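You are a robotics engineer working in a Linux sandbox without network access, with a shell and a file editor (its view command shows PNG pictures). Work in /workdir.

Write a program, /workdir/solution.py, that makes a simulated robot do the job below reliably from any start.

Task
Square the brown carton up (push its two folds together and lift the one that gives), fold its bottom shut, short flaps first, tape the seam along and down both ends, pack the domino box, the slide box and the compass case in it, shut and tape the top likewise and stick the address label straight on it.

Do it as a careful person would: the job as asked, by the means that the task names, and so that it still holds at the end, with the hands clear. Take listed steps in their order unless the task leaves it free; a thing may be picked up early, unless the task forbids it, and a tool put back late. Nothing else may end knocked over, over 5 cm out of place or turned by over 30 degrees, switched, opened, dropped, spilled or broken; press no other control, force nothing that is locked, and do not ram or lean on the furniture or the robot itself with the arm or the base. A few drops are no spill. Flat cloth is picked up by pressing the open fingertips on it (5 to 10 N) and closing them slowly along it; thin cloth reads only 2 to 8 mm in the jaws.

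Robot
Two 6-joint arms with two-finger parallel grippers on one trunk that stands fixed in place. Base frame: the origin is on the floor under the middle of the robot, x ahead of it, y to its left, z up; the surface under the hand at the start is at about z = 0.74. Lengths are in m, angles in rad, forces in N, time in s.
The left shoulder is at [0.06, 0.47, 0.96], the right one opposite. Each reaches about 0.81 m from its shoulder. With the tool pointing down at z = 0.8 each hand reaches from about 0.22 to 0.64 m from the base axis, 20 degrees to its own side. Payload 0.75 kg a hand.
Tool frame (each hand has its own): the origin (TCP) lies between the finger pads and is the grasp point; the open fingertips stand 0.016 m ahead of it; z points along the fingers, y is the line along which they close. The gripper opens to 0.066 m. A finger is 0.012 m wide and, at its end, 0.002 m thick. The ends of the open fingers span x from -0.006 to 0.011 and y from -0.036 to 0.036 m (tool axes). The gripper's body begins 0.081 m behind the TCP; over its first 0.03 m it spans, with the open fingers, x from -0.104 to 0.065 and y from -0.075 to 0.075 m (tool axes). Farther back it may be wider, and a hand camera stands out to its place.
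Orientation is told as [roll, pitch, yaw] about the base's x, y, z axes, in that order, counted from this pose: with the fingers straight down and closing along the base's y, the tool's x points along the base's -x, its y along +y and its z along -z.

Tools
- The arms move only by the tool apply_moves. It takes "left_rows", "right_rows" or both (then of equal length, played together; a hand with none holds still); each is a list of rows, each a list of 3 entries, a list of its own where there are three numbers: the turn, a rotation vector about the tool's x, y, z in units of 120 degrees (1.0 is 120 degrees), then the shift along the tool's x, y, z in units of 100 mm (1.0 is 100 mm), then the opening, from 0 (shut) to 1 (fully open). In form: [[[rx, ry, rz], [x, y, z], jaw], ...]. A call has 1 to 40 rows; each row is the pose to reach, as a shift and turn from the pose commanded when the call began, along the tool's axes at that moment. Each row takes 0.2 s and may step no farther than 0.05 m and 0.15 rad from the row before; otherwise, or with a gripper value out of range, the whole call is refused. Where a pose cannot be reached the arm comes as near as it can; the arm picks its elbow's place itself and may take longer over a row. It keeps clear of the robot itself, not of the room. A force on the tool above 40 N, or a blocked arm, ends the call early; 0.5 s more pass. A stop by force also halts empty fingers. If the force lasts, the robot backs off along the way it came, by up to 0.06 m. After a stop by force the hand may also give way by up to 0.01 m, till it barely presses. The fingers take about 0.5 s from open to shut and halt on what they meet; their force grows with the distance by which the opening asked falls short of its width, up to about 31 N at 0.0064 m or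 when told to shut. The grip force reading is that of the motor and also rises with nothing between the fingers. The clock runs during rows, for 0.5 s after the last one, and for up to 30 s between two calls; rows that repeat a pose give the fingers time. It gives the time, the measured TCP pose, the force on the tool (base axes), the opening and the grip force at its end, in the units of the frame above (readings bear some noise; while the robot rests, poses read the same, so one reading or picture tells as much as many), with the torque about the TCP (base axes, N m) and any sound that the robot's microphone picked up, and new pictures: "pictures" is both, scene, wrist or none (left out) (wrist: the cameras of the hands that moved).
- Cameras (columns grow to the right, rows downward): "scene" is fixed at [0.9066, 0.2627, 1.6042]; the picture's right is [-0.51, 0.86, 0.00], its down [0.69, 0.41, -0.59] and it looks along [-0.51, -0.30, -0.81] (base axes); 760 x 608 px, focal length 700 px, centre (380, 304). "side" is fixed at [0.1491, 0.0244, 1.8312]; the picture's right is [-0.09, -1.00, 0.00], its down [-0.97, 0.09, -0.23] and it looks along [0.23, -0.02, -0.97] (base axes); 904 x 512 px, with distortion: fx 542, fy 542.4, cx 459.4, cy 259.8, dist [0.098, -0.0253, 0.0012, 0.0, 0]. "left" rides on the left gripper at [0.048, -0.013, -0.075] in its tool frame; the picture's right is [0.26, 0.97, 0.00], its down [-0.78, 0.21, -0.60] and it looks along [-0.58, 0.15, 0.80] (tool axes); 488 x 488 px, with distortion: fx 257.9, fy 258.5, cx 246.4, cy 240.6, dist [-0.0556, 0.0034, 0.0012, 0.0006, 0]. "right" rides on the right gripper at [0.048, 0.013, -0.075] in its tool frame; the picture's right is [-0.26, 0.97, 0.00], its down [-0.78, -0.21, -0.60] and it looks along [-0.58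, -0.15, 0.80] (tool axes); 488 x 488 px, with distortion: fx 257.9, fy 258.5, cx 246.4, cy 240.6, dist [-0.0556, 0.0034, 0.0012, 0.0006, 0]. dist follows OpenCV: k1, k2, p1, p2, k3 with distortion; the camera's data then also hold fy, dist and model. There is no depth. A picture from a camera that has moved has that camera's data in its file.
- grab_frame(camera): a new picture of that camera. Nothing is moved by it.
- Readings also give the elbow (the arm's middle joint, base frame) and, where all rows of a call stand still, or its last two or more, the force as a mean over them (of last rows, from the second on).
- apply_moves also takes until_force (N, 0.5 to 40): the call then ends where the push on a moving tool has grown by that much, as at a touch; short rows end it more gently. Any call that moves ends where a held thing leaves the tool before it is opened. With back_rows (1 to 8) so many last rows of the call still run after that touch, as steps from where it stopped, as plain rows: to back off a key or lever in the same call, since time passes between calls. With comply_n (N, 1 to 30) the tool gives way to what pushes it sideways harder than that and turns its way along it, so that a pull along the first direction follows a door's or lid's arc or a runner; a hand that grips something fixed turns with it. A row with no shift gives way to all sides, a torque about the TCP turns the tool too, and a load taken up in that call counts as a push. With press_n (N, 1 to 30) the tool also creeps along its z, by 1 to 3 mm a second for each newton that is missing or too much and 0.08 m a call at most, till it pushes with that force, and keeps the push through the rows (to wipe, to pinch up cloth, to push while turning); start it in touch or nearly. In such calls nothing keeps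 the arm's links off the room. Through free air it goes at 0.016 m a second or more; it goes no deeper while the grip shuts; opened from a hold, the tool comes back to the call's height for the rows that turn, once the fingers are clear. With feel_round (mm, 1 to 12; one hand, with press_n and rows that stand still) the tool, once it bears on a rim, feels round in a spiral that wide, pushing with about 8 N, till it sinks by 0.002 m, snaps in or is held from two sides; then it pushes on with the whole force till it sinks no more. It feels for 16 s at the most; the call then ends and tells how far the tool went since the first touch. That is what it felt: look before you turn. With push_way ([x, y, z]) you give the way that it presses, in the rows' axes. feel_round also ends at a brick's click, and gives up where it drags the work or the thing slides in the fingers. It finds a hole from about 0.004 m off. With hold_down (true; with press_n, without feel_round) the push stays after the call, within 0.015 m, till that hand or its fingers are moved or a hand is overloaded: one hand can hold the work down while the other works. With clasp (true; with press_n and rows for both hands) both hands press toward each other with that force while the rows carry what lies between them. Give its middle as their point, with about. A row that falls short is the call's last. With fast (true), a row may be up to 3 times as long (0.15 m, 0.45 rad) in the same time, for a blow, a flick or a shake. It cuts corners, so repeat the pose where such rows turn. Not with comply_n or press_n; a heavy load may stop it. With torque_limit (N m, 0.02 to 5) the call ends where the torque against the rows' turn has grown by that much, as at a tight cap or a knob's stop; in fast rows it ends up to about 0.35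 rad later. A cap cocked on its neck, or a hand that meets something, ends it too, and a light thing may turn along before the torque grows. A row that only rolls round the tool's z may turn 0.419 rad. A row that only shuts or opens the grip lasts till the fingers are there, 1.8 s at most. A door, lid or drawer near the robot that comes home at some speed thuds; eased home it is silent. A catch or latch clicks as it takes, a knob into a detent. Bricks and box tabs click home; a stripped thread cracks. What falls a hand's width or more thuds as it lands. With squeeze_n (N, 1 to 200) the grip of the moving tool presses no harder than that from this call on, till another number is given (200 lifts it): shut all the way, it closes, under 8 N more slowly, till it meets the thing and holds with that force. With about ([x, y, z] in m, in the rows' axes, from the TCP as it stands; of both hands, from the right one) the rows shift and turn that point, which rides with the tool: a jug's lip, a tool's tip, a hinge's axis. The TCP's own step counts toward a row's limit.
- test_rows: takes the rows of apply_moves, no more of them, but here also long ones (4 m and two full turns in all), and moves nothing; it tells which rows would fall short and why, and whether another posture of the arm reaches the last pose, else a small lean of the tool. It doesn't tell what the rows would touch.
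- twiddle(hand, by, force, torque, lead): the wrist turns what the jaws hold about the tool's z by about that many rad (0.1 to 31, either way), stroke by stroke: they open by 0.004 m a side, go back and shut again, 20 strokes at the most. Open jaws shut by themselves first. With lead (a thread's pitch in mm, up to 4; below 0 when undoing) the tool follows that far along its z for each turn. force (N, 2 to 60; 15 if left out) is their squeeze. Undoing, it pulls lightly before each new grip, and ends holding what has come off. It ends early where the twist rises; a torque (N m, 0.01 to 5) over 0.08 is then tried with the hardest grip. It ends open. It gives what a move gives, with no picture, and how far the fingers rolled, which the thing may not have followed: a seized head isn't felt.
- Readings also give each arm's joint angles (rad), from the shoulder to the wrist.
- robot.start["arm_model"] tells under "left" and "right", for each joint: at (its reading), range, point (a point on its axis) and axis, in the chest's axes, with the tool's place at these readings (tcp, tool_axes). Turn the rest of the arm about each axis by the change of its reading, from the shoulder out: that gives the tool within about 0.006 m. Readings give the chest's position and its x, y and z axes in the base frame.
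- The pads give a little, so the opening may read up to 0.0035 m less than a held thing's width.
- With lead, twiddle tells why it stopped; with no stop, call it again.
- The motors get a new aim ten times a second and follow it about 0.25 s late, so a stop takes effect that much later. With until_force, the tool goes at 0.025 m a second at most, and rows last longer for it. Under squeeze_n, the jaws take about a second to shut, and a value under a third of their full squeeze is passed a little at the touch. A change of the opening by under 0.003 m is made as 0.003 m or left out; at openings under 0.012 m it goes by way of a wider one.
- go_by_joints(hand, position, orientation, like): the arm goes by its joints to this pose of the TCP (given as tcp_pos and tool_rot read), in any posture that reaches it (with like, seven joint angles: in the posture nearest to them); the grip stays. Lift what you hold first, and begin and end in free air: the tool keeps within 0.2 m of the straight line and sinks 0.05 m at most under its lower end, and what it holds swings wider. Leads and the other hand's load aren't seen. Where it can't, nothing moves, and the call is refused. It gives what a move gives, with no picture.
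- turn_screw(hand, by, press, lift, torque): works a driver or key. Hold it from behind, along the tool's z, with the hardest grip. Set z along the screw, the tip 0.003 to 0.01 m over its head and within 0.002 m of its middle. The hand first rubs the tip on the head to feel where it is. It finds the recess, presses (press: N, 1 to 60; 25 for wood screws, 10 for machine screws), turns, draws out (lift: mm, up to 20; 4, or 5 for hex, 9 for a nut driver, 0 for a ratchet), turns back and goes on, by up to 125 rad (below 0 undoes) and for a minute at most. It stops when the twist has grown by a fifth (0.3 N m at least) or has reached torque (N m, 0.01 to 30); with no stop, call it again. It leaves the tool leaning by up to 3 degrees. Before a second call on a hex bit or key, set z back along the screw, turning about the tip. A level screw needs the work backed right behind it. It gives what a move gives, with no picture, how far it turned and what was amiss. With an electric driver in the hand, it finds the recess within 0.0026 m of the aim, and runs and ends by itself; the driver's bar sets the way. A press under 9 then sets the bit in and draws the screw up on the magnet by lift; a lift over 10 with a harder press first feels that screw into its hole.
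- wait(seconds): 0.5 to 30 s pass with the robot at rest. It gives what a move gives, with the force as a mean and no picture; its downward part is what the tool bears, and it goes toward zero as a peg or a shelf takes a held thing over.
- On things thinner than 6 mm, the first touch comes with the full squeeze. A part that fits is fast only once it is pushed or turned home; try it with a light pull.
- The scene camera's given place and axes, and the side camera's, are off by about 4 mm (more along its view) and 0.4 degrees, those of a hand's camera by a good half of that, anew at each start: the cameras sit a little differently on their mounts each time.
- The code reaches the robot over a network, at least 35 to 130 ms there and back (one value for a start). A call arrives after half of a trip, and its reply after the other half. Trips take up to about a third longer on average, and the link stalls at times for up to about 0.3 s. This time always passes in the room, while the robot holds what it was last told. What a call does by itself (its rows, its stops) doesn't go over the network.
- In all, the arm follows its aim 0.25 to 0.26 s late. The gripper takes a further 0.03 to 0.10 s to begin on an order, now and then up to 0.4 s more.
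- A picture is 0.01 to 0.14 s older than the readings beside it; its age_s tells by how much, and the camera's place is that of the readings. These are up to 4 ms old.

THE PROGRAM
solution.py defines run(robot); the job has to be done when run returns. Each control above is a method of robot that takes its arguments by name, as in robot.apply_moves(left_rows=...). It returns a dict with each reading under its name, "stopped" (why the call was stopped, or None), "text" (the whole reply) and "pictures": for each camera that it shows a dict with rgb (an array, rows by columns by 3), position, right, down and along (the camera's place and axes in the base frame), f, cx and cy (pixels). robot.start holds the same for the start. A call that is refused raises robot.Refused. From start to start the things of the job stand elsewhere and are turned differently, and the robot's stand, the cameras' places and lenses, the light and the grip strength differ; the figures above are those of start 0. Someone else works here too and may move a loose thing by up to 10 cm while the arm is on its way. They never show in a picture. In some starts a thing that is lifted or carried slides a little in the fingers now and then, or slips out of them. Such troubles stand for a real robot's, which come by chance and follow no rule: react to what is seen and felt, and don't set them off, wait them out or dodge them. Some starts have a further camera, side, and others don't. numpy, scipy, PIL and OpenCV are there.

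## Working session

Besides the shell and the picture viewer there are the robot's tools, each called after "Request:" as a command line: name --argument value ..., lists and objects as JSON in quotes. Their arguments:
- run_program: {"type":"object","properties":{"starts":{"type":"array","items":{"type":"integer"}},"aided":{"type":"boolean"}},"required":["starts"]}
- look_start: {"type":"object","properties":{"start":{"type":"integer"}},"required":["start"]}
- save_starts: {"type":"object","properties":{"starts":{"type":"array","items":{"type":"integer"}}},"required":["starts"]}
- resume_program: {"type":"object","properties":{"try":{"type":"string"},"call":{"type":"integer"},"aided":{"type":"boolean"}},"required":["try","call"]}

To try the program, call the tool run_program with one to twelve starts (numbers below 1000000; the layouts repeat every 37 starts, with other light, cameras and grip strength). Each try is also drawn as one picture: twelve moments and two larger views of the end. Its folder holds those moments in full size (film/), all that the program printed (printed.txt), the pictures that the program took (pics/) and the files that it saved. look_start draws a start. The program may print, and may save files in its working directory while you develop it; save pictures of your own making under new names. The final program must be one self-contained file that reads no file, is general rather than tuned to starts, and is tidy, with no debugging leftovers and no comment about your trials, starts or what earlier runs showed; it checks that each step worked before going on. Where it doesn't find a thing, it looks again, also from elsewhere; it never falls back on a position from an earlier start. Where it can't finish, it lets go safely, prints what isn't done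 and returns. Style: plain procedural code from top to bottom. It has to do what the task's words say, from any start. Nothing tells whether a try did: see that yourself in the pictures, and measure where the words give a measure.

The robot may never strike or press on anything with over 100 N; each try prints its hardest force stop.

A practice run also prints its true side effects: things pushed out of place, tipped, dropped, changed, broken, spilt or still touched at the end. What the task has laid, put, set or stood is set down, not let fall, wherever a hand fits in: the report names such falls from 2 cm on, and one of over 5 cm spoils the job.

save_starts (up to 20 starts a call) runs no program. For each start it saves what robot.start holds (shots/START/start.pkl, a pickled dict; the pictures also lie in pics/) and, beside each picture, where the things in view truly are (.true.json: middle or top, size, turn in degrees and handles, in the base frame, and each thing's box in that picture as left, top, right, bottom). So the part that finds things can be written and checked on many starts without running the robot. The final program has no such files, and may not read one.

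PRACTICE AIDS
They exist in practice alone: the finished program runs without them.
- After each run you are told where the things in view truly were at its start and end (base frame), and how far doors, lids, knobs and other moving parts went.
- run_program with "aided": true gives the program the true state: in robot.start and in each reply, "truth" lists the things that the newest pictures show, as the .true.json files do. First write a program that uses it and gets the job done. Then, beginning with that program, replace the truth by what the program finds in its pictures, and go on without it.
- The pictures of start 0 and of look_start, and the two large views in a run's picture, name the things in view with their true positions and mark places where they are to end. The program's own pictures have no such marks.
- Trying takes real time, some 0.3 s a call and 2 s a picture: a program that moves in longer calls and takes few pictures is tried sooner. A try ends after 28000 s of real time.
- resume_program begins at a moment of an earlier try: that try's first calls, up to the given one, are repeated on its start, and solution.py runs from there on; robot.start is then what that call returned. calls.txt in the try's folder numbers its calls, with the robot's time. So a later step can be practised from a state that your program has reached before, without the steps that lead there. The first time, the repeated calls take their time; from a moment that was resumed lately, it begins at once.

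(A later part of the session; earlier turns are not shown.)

```bash
cd /workdir/dev; ls; wc -l p*.py; cat p8_tape.py
```

```text
build.py
calres.pkl
dev_rt.py
dry.py
go.sh
h1.py
lg.sh
mont.py
off.py
old
p1_base.py
p2_see.py
p2t_things.py
p3_plan.py
p4_start.py
p5_carton.py
p6_room.py
p7_fold.py
p8_tape.py
p9_job.py
pm.sh
sim.py
  322 p1_base.py
  375 p2_see.py
  121 p2t_things.py
  152 p3_plan.py
  144 p4_start.py
   94 p5_carton.py
  200 p6_room.py
  266 p7_fold.py
  220 p8_tape.py
  115 p9_job.py
 2009 total


# ------------------------------------------------ turning the carton about

CORNER = np.array([LENGTH / 2 + CARD, BREADTH / 2 + CARD])


def round_edge(point, out, up, lean, roll, back=0.0):
    """Open jaws astride an edge of the carton; the fingers lean from along the edge (0) to square on it (90 degrees)."""
    a = np.radians(lean)
    return tip(point + (back - 0.033 + 0.006 * np.cos(a)) * out, frame(-out * np.sin(a) - up * np.cos(a), roll * np.cross(up, out)))


def turn_carton(place, yaw):
    """Take the carton by two opposite edges and slide it to a place, with its seam at this yaw."""
    goal = planar(*place, yaw - ALONG, deck()[2, 3])

    def way():
        return [between(deck(), goal, t) for t in np.linspace(0, 1, int(gap(deck(), goal)[1] / 0.2) + 3)]

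    def prepare():
        paths = []
        for hand in HANDS:
            point, out, options = np.r_[-SIGN[hand] * CORNER[::-1], -0.022], -SIGN[hand] * unit(X + Y), []
            for lean, roll in [(lean, roll) for lean in (20, 30, 40) for roll in (1, -1)]:
                H, off_ = round_edge(point, out, Z, lean, roll), shifted(round_edge(point, out, Z, lean, roll, 0.025), 0.02 * Z)
                if any(clearance(hand, q, S['things']['carton'], 1, first=14) > 0.006 for q in postures(hand, deck() @ H)):
                    options.append([deck() @ off_] + [T @ H for T in way()] + [goal @ off_])
            paths.append(enter(hand, options, obstacles(['carton']), 1))
        return paths

    for _ in range(3):
        distance, angle = gap(deck(), goal)
        if distance < 0.012 and angle < 0.06:
            return
        paths, start = meet_carton(prepare), deck()
        holds_ = [inv(start) @ path[1] for path in paths]
        move(*(path[1] for path in paths), step=0.008)
        for T in way():
            force = 6 * T[:3, :3] @ unit(np.r_[CORNER[::-1], 0])
            move(*(T @ H for H in holds_), forces={'left': -force, 'right': force}, step=0.012, angle=0.06, rows=4)
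        push(left=np.zeros(3), right=np.zeros(3))
        move(*(goal @ inv(start) @ path[0] for path in paths), step=0.012)
        note_carton(goal @ inv(start) @ S['carton'])
        find_carton((1,) + (6,) * 8)
    raise Failed('the carton does not turn')


def turn_over():
    """Clasp the carton by two opposite edges and roll it about its diagonal onto its bottom."""
    slant = np.arctan2(CORNER[1], CORNER[0])
    goal = planar(*SITE, slant, TABLE + 0.078 + CARD)

    def way():
        start = deck() @ pose([0, 0, -0.078], turn(-slant * Z))
        middle = planar(*(start[:2, 3] + SITE) / 2, 0, 0.98)
        rise, sink = ([(T, 0), (shifted(T, 0.03 * Z), 0), (between(shifted(T, (0.98 - T[2, 3]) * Z), middle, 0.4), 0.6)] for T in (start, goal))
        return [(T, 0, k) for T, k in rise] + [(middle, a, 1) for a in range(0, 181, 15)] + [(T, 180, k) for T, k in sink[::-1]]

    def clasp(hand, roll, T, rolled, share, back=0.0):
        out = rot(Y, rolled) @ turn((slant - np.pi / 4) * Z) @ (-SIGN[hand] * Y)
        lean = 50 + 40 * share
        return T @ round_edge(-SIGN[hand] * np.linalg.norm(CORNER) * Y, out, rot(Y, rolled) @ Z, lean if rolled < 90 else 180 - lean, roll, back)

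    def prepare():
        return [enter(hand, [[clasp(hand, roll, *way()[0], 0.04)] + [clasp(hand, roll, *stage) for stage in way()]
                             + [clasp(hand, roll, *way()[-1], 0.04)] for roll in (1, -1)], obstacles(['carton']), 1) for hand in HANDS]

    glance()
    clear_zone(site_zone())
    paths, stages = meet_carton(prepare), way()
    move(*(path[1] for path in paths), step=0.008)
    for first, last in ((0, 0), (1, 1), (2, 2), (3, 3), (4, 15), (16, 16), (17, 17), (18, 18)):
        force = 6 * stages[last][0][:3, 1]
        move(*(path[first + 1:last + 2] for path in paths), forces={'left': -force, 'right': force}, step=0.012, angle=0.08,
             rows=4 if first == last else 2)
    peek()  # DEV
    push(left=np.zeros(3), right=np.zeros(3))
    move(*(path[-1] for path in paths), step=0.012)
    note_carton(goal @ pose(R=rot(Y, 180)) @ inv(stages[0][0]) @ S['carton'])
    find_carton((1,) + (6,) * 8)


# ------------------------------------------------------------------ taping

ROLLER = np.array([0.141, -0.05, 0])
GUN_HUNG = pose([-0.0606, -0.017, -0.013], rot(Y, -47) @ GUN_GRASP[:3, :3])
GUN_BALLS = np.array([[x, -0.017, 0, 0.018] for x in np.arange(-0.14, -0.03, 0.025)]
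                     + [[*corner, 0.024] for corner in drum(0.036, 0.0085, 0.032, -0.008, 0.008).reshape(9, -1, 3)[:, :2].reshape(-1, 3)]
                     + [[x, y, z, 0.017] for x, y in ((0.10, -0.03), (0.125, -0.025), (0.137, -0.046)) for z in (-0.014, 0.014)])


def fit_held(name, hand, G, views):
    """How a thing lies between the fingers: the tool's pose in its frame, or None if it isn't seen there."""
    T = tool(hand)
    x, spread, counts = refine(views, lambda x: (T @ small(x) @ inv(G))[None], silhouette(KINDS[name][1]), np.zeros(6),
                               [0.006, 0.0007, 0.006, 0.006, 0.08, 0.006], [30, 20, 12, 8, 5, 3, 3])
    report_held(name, hand, G @ inv(small(x)), views, spread, counts)  # DEV
    if counts[:, 0].sum() > 0.35 * counts[:, 1].sum() + 10:
        return G @ inv(small(x))


def load_gun(G):
    S['grasp'], S['point']['right'] = G, apply(inv(G), ROLLER)
    S['load']['right'] = np.c_[apply(inv(G), GUN_BALLS[:, :3]), GUN_BALLS[:, 3]]
    S['weight']['right'] = (apply(inv(G), [0.02, 0, 0]), 3.4)


def unload(hand):
    for key in ('load', 'point', 'weight'):
        S[key].pop(hand, None)


def take_gun():
    for _ in range(3):
        above, *arc = approach('right', 'tape gun', plan_gun, 0.8)
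        keep('gun', pack_views(look('right')))  # DEV
        move(right=arc[0], step=0.015)
        settle(right=arc[0])
        grip(right=0, rest=6)
        if holds('right', 0.022) and move(right=arc[1:], step=0.012) and holds('right', 0.022):
            load_gun(GUN_HUNG)
            move(right=shifted(arc[-1], 0.04 * Z))
            G = fit_held('tape gun', 'right', GUN_HUNG, look(*fixed_cameras(), 'right'))
            load_gun(GUN_HUNG if G is None else G)
            S['rest'] = S['place'].pop('tape gun')
            del S['things']['tape gun']
            return
        grip(right=0.8)
        move(right=shifted(aimed('right'), 0.06 * Z))
    raise Failed('the tape gun can not be grasped')


def put_gun(gun):
    """Set the gun down roller first, and let it swing flat."""
    G = S['grasp']
    slid = gun[:3, 0] * (G[0, 3] - GUN_HUNG[0, 3])
    mark, q, (above, *arc) = plan_gun(shifted(gun, slid))
    check(q is not None, 'the tape gun can not be put back')
    travel('right', nearest('right', shifted(arc[-1], 0.03 * Z), q[-1]), None, 0.015)
    move(right=arc[:1:-1], step=0.012)
    unload('right')
    move(right=arc[1::-1], step=0.008)
    settle(right=arc[0])
    grip(right=0.8)
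    move(right=above, step=0.02)
    find_thing('tape gun', look(*fixed_cameras(), 'right'), [(gun[:2, 3], 0.1)])


def rolling(s, z, lean, twist=6, x=0.0):
    """Tool pose with the gun's roller at s along the seam and z over the deck; the gun leans the way that it goes."""
    a = np.radians(lean)
    R = np.column_stack([[0, -np.sin(a), -np.cos(a)], [0, np.cos(a), -np.sin(a)], X])
    G = S['grasp']
    return deck() @ pose([x, s, z] - R @ ROLLER, R) @ pose(G[:3, 3], rot(Z, -twist) @ G[:3, :3])


def lay_tape():
    """One strip up the far end, along the seam and down the near end, while the left hand holds the carton down."""
    wall, r = 0.1245, 0.0105

    def prepare():
        paths = [[deck() @ tip([0, 0.01, z], rot(Z, -swing_) @ frame(rot(X, -lean) @ -Z, -X)) for z in (0.075, 0.03, 0.003)]
                 for lean, swing_ in ((55, 0), (52, 15))]
        return [enter('left', paths, obstacles(['carton']), 1, 0.008)]

    (path,) = meet_carton(prepare)
    move(left=path[1:], step=0.008)
    push(left=-20 * Z)
    set_flaps(upper_flaps()[:2], [90, 90])
    see_carton((1,) + (2,) * 8)
    t = deck()[:3, 1]
    enter('right', [[rolling(-0.15, 0.03, 12), rolling(-0.15, -0.05, 0), rolling(-wall, 0, 4), rolling(-0.12, 0, 37), rolling(0, 0, 45),
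                     rolling(0.135, -0.012, 63, 0), rolling(0.15, -0.05, 36, -5.5)]], obstacles(['carton']), None, 0.012)
    move(right=rolling(-0.15, -0.056, 0), step=0.012)
    watch_gun('start')  # DEV
    move(right=rolling(-wall, -0.056, 2), step=0.006)
    move(right=rolling(-wall, -0.044, 2), forces={'right': 6.5 * t}, rows=5)
    watch_gun('pressed')  # DEV
    move(right=rolling(-wall, 0.002, 4), step=0.005)
    for s, z, lean, along, down in ((-0.124, 0.004, 35, 6, 0), (-0.12, 0.018, 37, 5.5, 0), (-0.085, r, 38, 2, 7)):
        watch_gun('up')  # DEV
        move(right=rolling(s, z, lean), forces={'right': along * t - down * Z}, step=0.004, angle=0.05)
    watch_gun('on top', 'left')  # DEV
    move(left=shifted(aimed('left'), 0.025 * Z + 0.03 * t), forces={'left': np.zeros(3)}, rows=4)
    path = enter('left', [[deck() @ tip([0.058, 0.03, z], frame(rot(Y, 52) @ -Z, Y)) for z in (0.028, 0.003)]], obstacles(['carton']), 0, 0.008)
    move(left=path[1], step=0.008)
    push(left=-20 * Z)
    watch_gun('side')  # DEV
    move(right=[rolling(-0.03, r, 42), rolling(0.105, r, 50)], step=0.006)
    watch_gun('end')  # DEV
    move(right=rolling(0.12, r - 0.002, 50), forces={'right': -5 * Z}, step=0.003)
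    move(right=rolling(0.135, 0.01, 55, 0), forces={'right': np.zeros(3)}, step=0.004, rows=4)
    move(right=[rolling(0.135, -0.012, 63, 0, 0.008), rolling(wall, -0.012, 63, 0, 0.008)], step=0.005, angle=0.05)
    watch_gun('over')  # DEV
    move(right=rolling(wall, -0.014, 60, -5.5, 0.012), forces={'right': -6.5 * t}, rows=6)
    move(right=rolling(wall, -0.05, 60, -5.5, 0.012), step=0.005)
    watch_gun('down')  # DEV
    move(right=rolling(wall + 0.002, -0.05, 50, -5.5, 0.012), forces={'right': -4 * t}, step=0.004, angle=0.04)
    move(right=rolling(wall + 0.0044, -0.05, 38, -5.5, 0.012), step=0.004, angle=0.04)
    watch_gun('cut')  # DEV
    move(right=rolling(0.15, -0.05, 36, -5.5), forces={'right': np.zeros(3)}, step=0.005)
    move(right=rolling(0.14, 0.05, 45, -5.5), step=0.008)
    watch_gun('off')  # DEV
    move(left=shifted(aimed('left'), 0.05 * Z + 0.03 * deck()[:3, 0]), right=rolling(0.05, 0.09, 45, -5.5), forces={'left': np.zeros(3)}, rows=4)


def turn_for_taping():
    glance()
    clear_zone(site_zone())
    turn_carton(SITE, TURNED)


def tape_seam():
    take_gun()
    lay_tape()
    put_gun(S['rest'])
    find_carton((1,) + (8,) * 8)
    keep('tape', pack_views(look(*fixed_cameras(), *HANDS)))  # DEV
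    check(np.all(S['shape'][upper_flaps()[:2] - 3] > np.radians(80)), 'the tape does not hold the flaps')
```

```bash
cd /workdir/dev; cat p1_base.py p3_plan.py
```

```text
"""Set up, pack, tape and label the brown carton."""
import cv2
import numpy as np
from scipy.ndimage import map_coordinates
from scipy.sparse.csgraph import dijkstra
from scipy.spatial import ConvexHull
from scipy.spatial.distance import cdist
from scipy.spatial.transform import Rotation

TABLE = 0.74
X, Y, Z = np.eye(3)
DOWN = np.diag([-1.0, 1.0, -1.0])
HANDS = ('left', 'right')
SIGN = {'left': -1.0, 'right': 1.0}

# What the program knows: commands, calibration and where things are.
S = {'cmd': {}, 'aim': {}, 'way': {}, 'force': {}, 'jaw': {}, 'cal': {}, 'gain': {}, 'mount': {}, 'things': {}, 'load': {},
     'point': {}, 'weight': {}, 'place': {}}
LINK = {}


class Failed(Exception):
    """A step that can't be finished."""


def check(condition, complaint):
    if not condition:
        raise Failed(complaint)


# ---------------------------------------------------------------- geometry

def unit(v):
    v = np.asarray(v, float)
    return v / np.linalg.norm(v)


def turn(vector):
    return cv2.Rodrigues(np.asarray(vector, float))[0]


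def rot(axis, degrees):
    return turn(unit(axis) * np.radians(degrees))


def pose(p=(0, 0, 0), R=np.eye(3)):
    T = np.eye(4)
    T[:3, :3] = R
    T[:3, 3] = p
    return T


def small(x):
    """Pose from a shift and a rotation vector."""
    return pose(x[:3], turn(x[3:6]))


def planar(x, y, yaw, z=TABLE):
    return pose([x, y, z], turn([0, 0, yaw]))


def yaw_of(T):
    return np.arctan2(T[1, 0], T[0, 0])


def wrap(angle):
    return (angle + np.pi) % (2 * np.pi) - np.pi


def inv(T):
    return pose(-T[:3, :3].T @ T[:3, 3], T[:3, :3].T)


def apply(T, points):
    return np.asarray(points, float) @ T[:3, :3].T + T[:3, 3]


def shifted(T, d):
    return pose(T[:3, 3] + d, T[:3, :3])


def frame(z, y):
    """Axes with the given z, and y as near as can be to the given one."""
    z = unit(z)
    y = unit(np.asarray(y, float) - z * np.dot(y, z))
    return np.column_stack([np.cross(y, z), y, z])


def tip(p, R):
    """Tool pose that puts the middle between the fingertips at p."""
    return pose(np.asarray(p, float) - R @ [0.002, 0, 0.016], R)


def lattice(xs, ys, z, count=24):
    return np.stack(np.meshgrid(np.linspace(*xs, count), np.linspace(*ys, count), [z]), -1).reshape(-1, 3)


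def rotvec(R):
    return Rotation.from_matrix(R).as_rotvec()


def between(A, B, t):
    R = A[:3, :3] @ turn(t * rotvec(A[:3, :3].T @ B[:3, :3]))
    return pose(A[:3, 3] + t * (B[:3, 3] - A[:3, 3]), R)


def gap(A, B):
    cos = (np.trace(A[:3, :3].T @ B[:3, :3]) - 1) / 2
    return np.linalg.norm(A[:3, 3] - B[:3, 3]), np.arccos(np.clip(cos, -1, 1))


# -------------------------------------------------------------- kinematics

LIMITS = np.array([[-3.054, 3.054], [-1.815, 1.222], [0.035, 3.107],
                   [-3.054, 3.054], [-1.833, 2.199], [-3.054, 3.054]])
LINKS = np.array([[0, 0, 0], [0, 0, 0], [0.0595, 0, 0.3], [0, 0, 0.2], [0, 0, 0.1], [0, 0, 0.1997]])
STIFFNESS = np.array([70, 270, 240, 80, 120, 6.0])
FRICTION = np.array([0.0016, 0.0130, 0.0068, 0.002, 0.002, 0.002])
# An arm's calibration: joint offsets (6), base pose (6), camera mount (6).
ARM_PRIOR = np.r_[np.radians([1, 1, 1, 3, 3, 3]), [0.007] * 3, np.radians([0.8, 0.8, 0.01]),
                  [0.002] * 3, np.radians([0.25] * 3)]
NOMINAL = np.zeros(18)


def shoulder(hand, cal):
    return shifted(small(cal[6:12]), [0.06, -0.47 * SIGN[hand], 0.96])


def chain(hand, q, cal=None):
    """Frames of the six links; the last is the tool's."""
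    cal = S['cal'][hand] if cal is None else cal
    T, frames = shoulder(hand, cal), []
    for j, angle in enumerate(q + cal[:6]):
        T = T @ pose(LINKS[j], turn(angle * (Y if j in (1, 2, 4) else SIGN[hand] * Z)))
        frames.append(T)
    return frames


def fk(hand, q, cal=None):
    return chain(hand, q, cal)[-1]


def postures(hand, T, cal=None):
    """Joint readings for a tool pose: none, or one for each way the wrist can bend."""
    cal = S['cal'][hand] if cal is None else cal
    s, T = SIGN[hand], inv(shoulder(hand, cal)) @ T
    w = T[:3, 3] - LINKS[5, 2] * T[:3, 2]
    upper, lower, crank = np.hypot(0.3, 0.0595), 0.3, np.arctan2(0.0595, 0.3)
    cos = (w @ w - upper ** 2 - lower ** 2) / (2 * upper * lower)
    if abs(cos) > 1:
        return []
    waist, bend = np.arctan2(w[1], w[0]), np.arccos(cos)
    lift = np.arctan2(np.hypot(w[0], w[1]), w[2]) - np.arctan2(lower * np.sin(bend), upper + lower * cos) - crank
    M = (turn(waist * Z) @ turn((lift + bend + crank) * Y)).T @ T[:3, :3]
    pitch = np.arccos(np.clip(M[2, 2], -1, 1))
    return [wrap(np.array([s * waist, lift, bend + crank, s * np.arctan2(k * M[1, 2], k * M[0, 2]), k * pitch,
                           s * np.arctan2(k * M[2, 1], -k * M[2, 0])]) - cal[:6]) for k in (1, -1)]


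def margin(q):
    """How far the joints are from their ends and from a stretched elbow."""
    return min(np.min(q - LIMITS[:, 0]), np.min(LIMITS[:, 1] - q), q[2] - 0.36)


def nearest(hand, T, like, cal=None):
    found = [q for q in postures(hand, T, cal) if margin(q) > 0.02]
    return min(found, key=lambda q: np.abs(q - like).sum()) if found else None


def sag(hand, q):
    """How far gravity pulls the joints from their command."""
    F = chain(hand, q, NOMINAL)
    masses = [(1, 0.8, apply(F[1], [0.04, 0, 0.2])), (2, 0.32, apply(F[2], [0, 0, 0.1])),
              (2, 0.41, apply(F[3], [0, 0, 0.05])), (2, 0.7, apply(F[4], [0, 0, 0.1]))]
    out = np.zeros(6)
    for j in (1, 2):
        out[j] = 0.0026 * sum(F[j][:3, 1] @ np.cross(c - F[j][:3, 3], -9.81 * m * Z) for k, m, c in masses if k >= j)
    return out


def lead(hand, q, force):
    """How far the command has to lie ahead of the joints to bear the load and to push with this force."""
    F = chain(hand, q)
    middle, weight = S['weight'].get(hand, (np.zeros(3), 0))
    points = apply(F[5], [S['point'].get(hand, [0, 0, 0.016]), middle])
    axes = [T[:3, 1] if j in (1, 2, 4) else SIGN[hand] * T[:3, 2] for j, T in enumerate(F)]
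    return np.array([axis @ np.cross(points - T[:3, 3], [force, weight * Z]).sum(0) for axis, T in zip(axes, F)]) / STIFFNESS


def read_pose(hand, reply):
    return pose(reply[hand + '_tcp_pos'], Rotation.from_euler('xyz', reply[hand + '_tool_rot']).as_matrix() @ DOWN)


def joints(hand):
    """The joint readings, refined by the finer reading of the tool's place."""
    q = np.delete(LINK['last'][hand + '_joint angles'], 2)
    fine = min(postures(hand, read_pose(hand, LINK['last']), NOMINAL) or [q], key=lambda p: np.abs(p - q).sum())
    return fine if np.abs(fine - q).max() < 0.01 else q


def tool(hand):
    """Where the tool truly is."""
    return fk(hand, joints(hand))


def aimed(hand):
    """Where the tool was last sent."""
    return fk(hand, S['aim'][hand])


def width(hand):
    return LINK['last'][hand + '_width']


# ------------------------------------------------------------------ motion

def call(name, **args):
    reply = getattr(LINK['robot'], name)(**args)
    if name != 'grab_frame':
        LINK['last'] = reply
    after_call(name, reply)  # DEV
    return reply


def resync(hand, q=None):
    """Give the arm a command that is known exactly: this posture, or to stay where it is."""
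    q = joints(hand) if q is None else q
    T = fk(hand, q - sag(hand, q), NOMINAL)
    call('go_by_joints', hand=hand, position=T[:3, 3].tolist(), like=np.insert(q, 2, 0).tolist(),
         orientation=Rotation.from_matrix(T[:3, :3] @ DOWN).as_euler('xyz').tolist())
    S['cmd'][hand], S['aim'][hand], S['way'][hand], S['force'][hand] = T, q, np.zeros(6), np.zeros(3)


def follow(hand, poses, start=None):
    """Joint path through the poses, or None if the arm can't follow them."""
    q, path = S['aim'][hand] if start is None else start, []
    for T in poses:
        new = nearest(hand, T, q)
        if new is None or np.abs(new - q).max() > 0.9:
            return None
        q = new
        path.append(q)
    return path


def subdivide(ways, step, angle, rows=1):
    """Cut the hands' way points into common small steps."""
    out = {hand: [] for hand in ways}
    for k in range(max(len(way) for way in ways.values()) - 1):
        legs = {hand: (way[min(k, len(way) - 1)], way[min(k + 1, len(way) - 1)]) for hand, way in ways.items()}
        sizes = [gap(*leg) for leg in legs.values()]
        n = int(max(rows, *(np.ceil(max(d / step, a / angle) - 1e-6) for d, a in sizes)))
        for hand, leg in legs.items():
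            out[hand] += [between(*leg, (i + 1) / n) for i in range(n)]
    return out


def play(paths, jaws=None, rest=0, forces=None, **options):
    """Run joint paths, one row for each point, making up for sag and friction and adding the forces to push with."""
    S['jaw'].update(jaws or {})
    poses = {}
    for hand, path in paths.items():
        poses[hand], q, way = [S['cmd'][hand]], S['aim'][hand], S['way'][hand]
        before = S['force'][hand]
        S['force'][hand] = np.asarray((forces or {}).get(hand, before), float)
        ahead = q + lead(hand, q, before)
        for k, q in enumerate(path):
            behind, ahead = ahead, q + lead(hand, q, before + (S['force'][hand] - before) * (k + 1) / len(path))
            way = np.clip(way + (ahead - behind) / 0.002, -1, 1)
            poses[hand].append(fk(hand, ahead - sag(hand, q) + way * FRICTION, NOMINAL))
        poses[hand] += poses[hand][-1:] * rest
        S['aim'][hand], S['way'][hand] = q, way
    poses = subdivide(poses, 0.048, 0.145)
    for i in range(0, len(next(iter(poses.values()))), 40):
        args = dict(options)
        for hand in paths:
            steps = [inv(S['cmd'][hand]) @ T for T in poses[hand][i:i + 40]]
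            args[hand + '_rows'] = [[(rotvec(D[:3, :3]) / np.radians(120)).tolist(), (10 * D[:3, 3]).tolist(), S['jaw'][hand]]
                                    for D in steps]
            S['cmd'][hand] = poses[hand][i:i + 40][-1]
        reply = call('apply_moves', **args)
        if reply['stopped'] or 'out of reach' in reply['text']:
            for hand in paths:
                resync(hand)
            return False
    return True


def move(left=None, right=None, jaws=None, step=0.03, angle=0.11, rest=0, forces=None, rows=1, **options):
    """Move the hands in straight lines through one pose or a list of poses each."""
    goals = {'left': left, 'right': right}
    ways = {}
    for hand in HANDS:
        if goals[hand] is not None or hand in (jaws or {}) or hand in (forces or {}):
            goal = aimed(hand) if goals[hand] is None else goals[hand]
            ways[hand] = [aimed(hand)] + (goal if isinstance(goal, list) else [goal])
    paths = {hand: follow(hand, poses) for hand, poses in subdivide(ways, step, angle, rows).items()}
    for hand, path in paths.items():
        if path is None:
            raise Failed('the %s arm does not reach' % hand)
    return play(paths, jaws, rest, forces, **options)


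def swing(goals, jaws=None, speed=1.0):
    """Move by joints, through one posture or a list of postures for each hand."""
    ways = {hand: [S['aim'][hand]] + (goal if isinstance(goal, list) else [goal]) for hand, goal in goals.items()}
    paths = {hand: [] for hand in goals}
    for k in range(max(len(way) for way in ways.values()) - 1):
        legs = {hand: (way[min(k, len(way) - 1)], way[min(k + 1, len(way) - 1)]) for hand, way in ways.items()}
        n = 1
        for hand, (a, b) in legs.items():
            poses = [fk(hand, a + t * (b - a)) for t in np.linspace(0, 1, 9)]
            d, r = 8 * np.max([gap(A, B) for A, B in zip(poses, poses[1:])], 0)
            n = max(n, int(np.ceil(max(d / 0.033, r / 0.115, np.abs(b - a).max() / 0.2) / speed)))
        for hand, (a, b) in legs.items():
            paths[hand] += [a + (i + 1) / n * (b - a) for i in range(n)]
    return play(paths, jaws)


def grip(rest=3, **jaws):
    return move(jaws=jaws, rest=rest)



# ---------------------------------------------------------------- planning

FURNITURE = [(pose([0.7, 0, TABLE - 0.1]), np.array([0.6, 1.2, 0.1])),
             (pose([0, 0, 0.73]), np.array([0.175, 0.7, 0.1]))]


def obstacles(skip=()):
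    """Poses and half sizes of the blocks that the arms keep off."""
    blocks = [] if 'table' in skip else list(FURNITURE)
    for name, (poses, halves) in S['things'].items():
        if name not in skip:
            blocks += zip(poses, halves)
    return np.array([T for T, _ in blocks]), np.array([half for _, half in blocks])


def distances(centres, radii, blocks):
    poses, halves = blocks
    d = np.abs(np.einsum('nbi,bij->nbj', centres[:, None] - poses[:, :3, 3], poses[:, :3, :3])) - halves
    return np.linalg.norm(np.maximum(d, 0), axis=2) + np.minimum(d.max(2), 0) - radii[:, None]


def loaded_balls(hand, q, jaw=None):
    centres, radii = arm_balls(hand, q, 0.066 * (S['jaw'][hand] if jaw is None else jaw))
    if hand in S['load']:
        load = S['load'][hand]
        return np.vstack([centres, apply(fk(hand, q), load[:, :3])]), np.r_[radii, load[:, 3]]
    return centres, radii


def clearance(hand, q, blocks, jaw=None, other=None, first=0):
    """Least distance of an arm, from its ball number `first` on, to the blocks and the other arm's balls."""
    centres, radii = loaded_balls(hand, q, jaw)
    least = distances(centres[first:], radii[first:], blocks).min()
    if other is not None:
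        least = min(least, np.min(cdist(centres, other[0]) - radii[:, None] - other[1]) - 0.005)
    return least


def other_arm(hand):
    other = HANDS[hand == 'left']
    return loaded_balls(other, S['aim'][other])


def travel(hand, goal, jaw=None, room=0.02, skip=()):
    """Bring an arm to a posture on a way that is clear of everything known."""
    start, blocks, other = S['aim'][hand], obstacles(skip), other_arm(hand)
    wide = max(S['jaw'][hand], jaw or 0)
    nodes = [start, goal]
    ends = [clearance(hand, q, blocks, wide, other) for q in nodes]
    for q in (start, goal):
        T = fk(hand, q)
        for way in (Z, -T[:3, 2], unit(Z - X), unit(Z - SIGN[hand] * Y)):
            nodes += [nearest(hand, shifted(T, d * way), q) for d in (0.04, 0.09, 0.16)]
    rng = np.random.default_rng(0)
    for t in rng.random(40):
        nodes.append(np.r_[rng.uniform([-0.2, -0.7, 0.7], [1.1, 0.3, 1.9]), (start + t * (goal - start))[3:]])
    nodes = np.array(nodes[:2] + [q for q in nodes[2:] if q is not None and clearance(hand, q, blocks, wide, other) > room])

    def free(a, b):
        count = int(np.max(np.abs(b - a) * [40, 40, 35, 15, 18, 10])) + 2
        for t in np.linspace(0, 1, count + 1)[1:-1]:
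            q = a + t * (b - a)
            need = min(room, *(end - 0.002 + 0.05 * np.abs(q - node).max() for end, node in zip(ends, nodes)))
            if clearance(hand, q, blocks, wide, other) < need:
                return False
        return True

    cost, checked = cdist(*[nodes * [2, 2, 2, 1, 1, 0.5]] * 2) + 0.1, set()
    while True:
        lengths, before = dijkstra(cost, indices=0, return_predecessors=True)
        if np.isinf(lengths[1]):
            raise Failed('no clear way for the %s arm' % hand)
        way = [1]
        while way[0] != 0:
            way.insert(0, before[way[0]])
        for leg in zip(way, way[1:]):
            if leg not in checked and not free(*nodes[list(leg)]):
                cost[leg] = 0
                break
            checked.add(leg)
        else:
            break
    if not swing({hand: list(nodes[way[1:]])}, None if jaw is None else {hand: jaw}):
        raise Failed('the %s arm was stopped on its way' % hand)
    if np.abs(joints(hand) - goal).max() > 0.3:
        log('POSTURE', joints(hand), goal)  # DEV
        resync(hand, goal)


def park(*hands):
    for hand in hands or HANDS:
        travel(hand, np.array([0.15, -0.35, 1.65, 0, 1.6, 0.15]), None if hand in S['load'] else 1)


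def camera_on(hand, eye, target, up):
    """Tool pose that lets the hand's camera look from eye at target, seen above the fingers."""
    camera = pose(eye, frame(np.asarray(target) - eye, -np.asarray(up, float)) @ rot(X, -14))
    return camera @ inv(S['mount'][hand])


def settle(within=0.0015, tries=3, **goals):
    """Correct the commands until the hands truly are at these poses."""
    for _ in range(tries):
        errors = {hand: T[:3, 3] - tool(hand)[:3, 3] for hand, T in goals.items()}
        fixes = {hand: shifted(aimed(hand), np.clip(e, -0.01, 0.01)) for hand, e in errors.items() if np.abs(e).max() > within}
        if not fixes:
            break
        move(**fixes)


def rate(hand, poses, blocks, jaw, other=None, first=0):
    """The best joint path through the poses, with a mark for its room to the joints' ends and to the blocks."""
    best = (-np.inf, None)
    poses = poses[:1] + subdivide({hand: poses}, 0.08, 0.3)[hand]
    for start in postures(hand, poses[0]):
        path = follow(hand, poses, start)
        if path is not None:
            joint_room = min(0.4, *(min(margin(q), abs(q[4]) - 0.1) for q in path))
            room = min(0.4, *(20 * clearance(hand, q, blocks, jaw, other, first) for q in path))
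            effort = 0.02 * np.abs(path[0] - S['aim'][hand]).max() + 0.15 * (start[4] < 0)
            best = max(best, (min(joint_room, room) + 0.1 * (joint_room + room) - effort, path), key=lambda b: b[0])
    return best


def choose(hand, paths, blocks, jaw, other=None, first=0):
    """The best of some paths: its mark, its joint path and the path itself."""
    options = [(*rate(hand, path, blocks, jaw, other, first), path) for path in paths]
    return max(options, key=lambda option: option[0], default=(-np.inf, None, None))


def enter(hand, paths, blocks, jaw, room=0.01, first=0):
    """Choose a path and travel to its start."""
    mark, q, path = choose(hand, paths, blocks, jaw, other_arm(hand), first)
    log('  enter', hand, sys._getframe(1).f_code.co_qualname.split('.')[0], round(mark, 2), [p is path for p in paths + [None]].index(True))  # DEV
    check(q is not None, 'the %s arm does not reach' % hand)
    travel(hand, q[0], jaw, room)
    return path


def watch(target, hands=HANDS, distance=0.36):
    """Bring the hands' cameras to where they see the target from their own sides."""
    for hand in hands:
        blocks, other, options = obstacles(), other_arm(hand), []
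        for side in (55, 75, 95):
            for height in (35, 50):
                way = rot(Z, SIGN[hand] * side) @ rot(Y, height) @ -X
                for up in (-Z, unit(-Z - X), -X):
                    T = camera_on(hand, target + distance * way, target, up)
                    options.append(rate(hand, [T], blocks, 1, other))
        travel(hand, max(options, key=lambda o: o[0])[1][0], 1)
```

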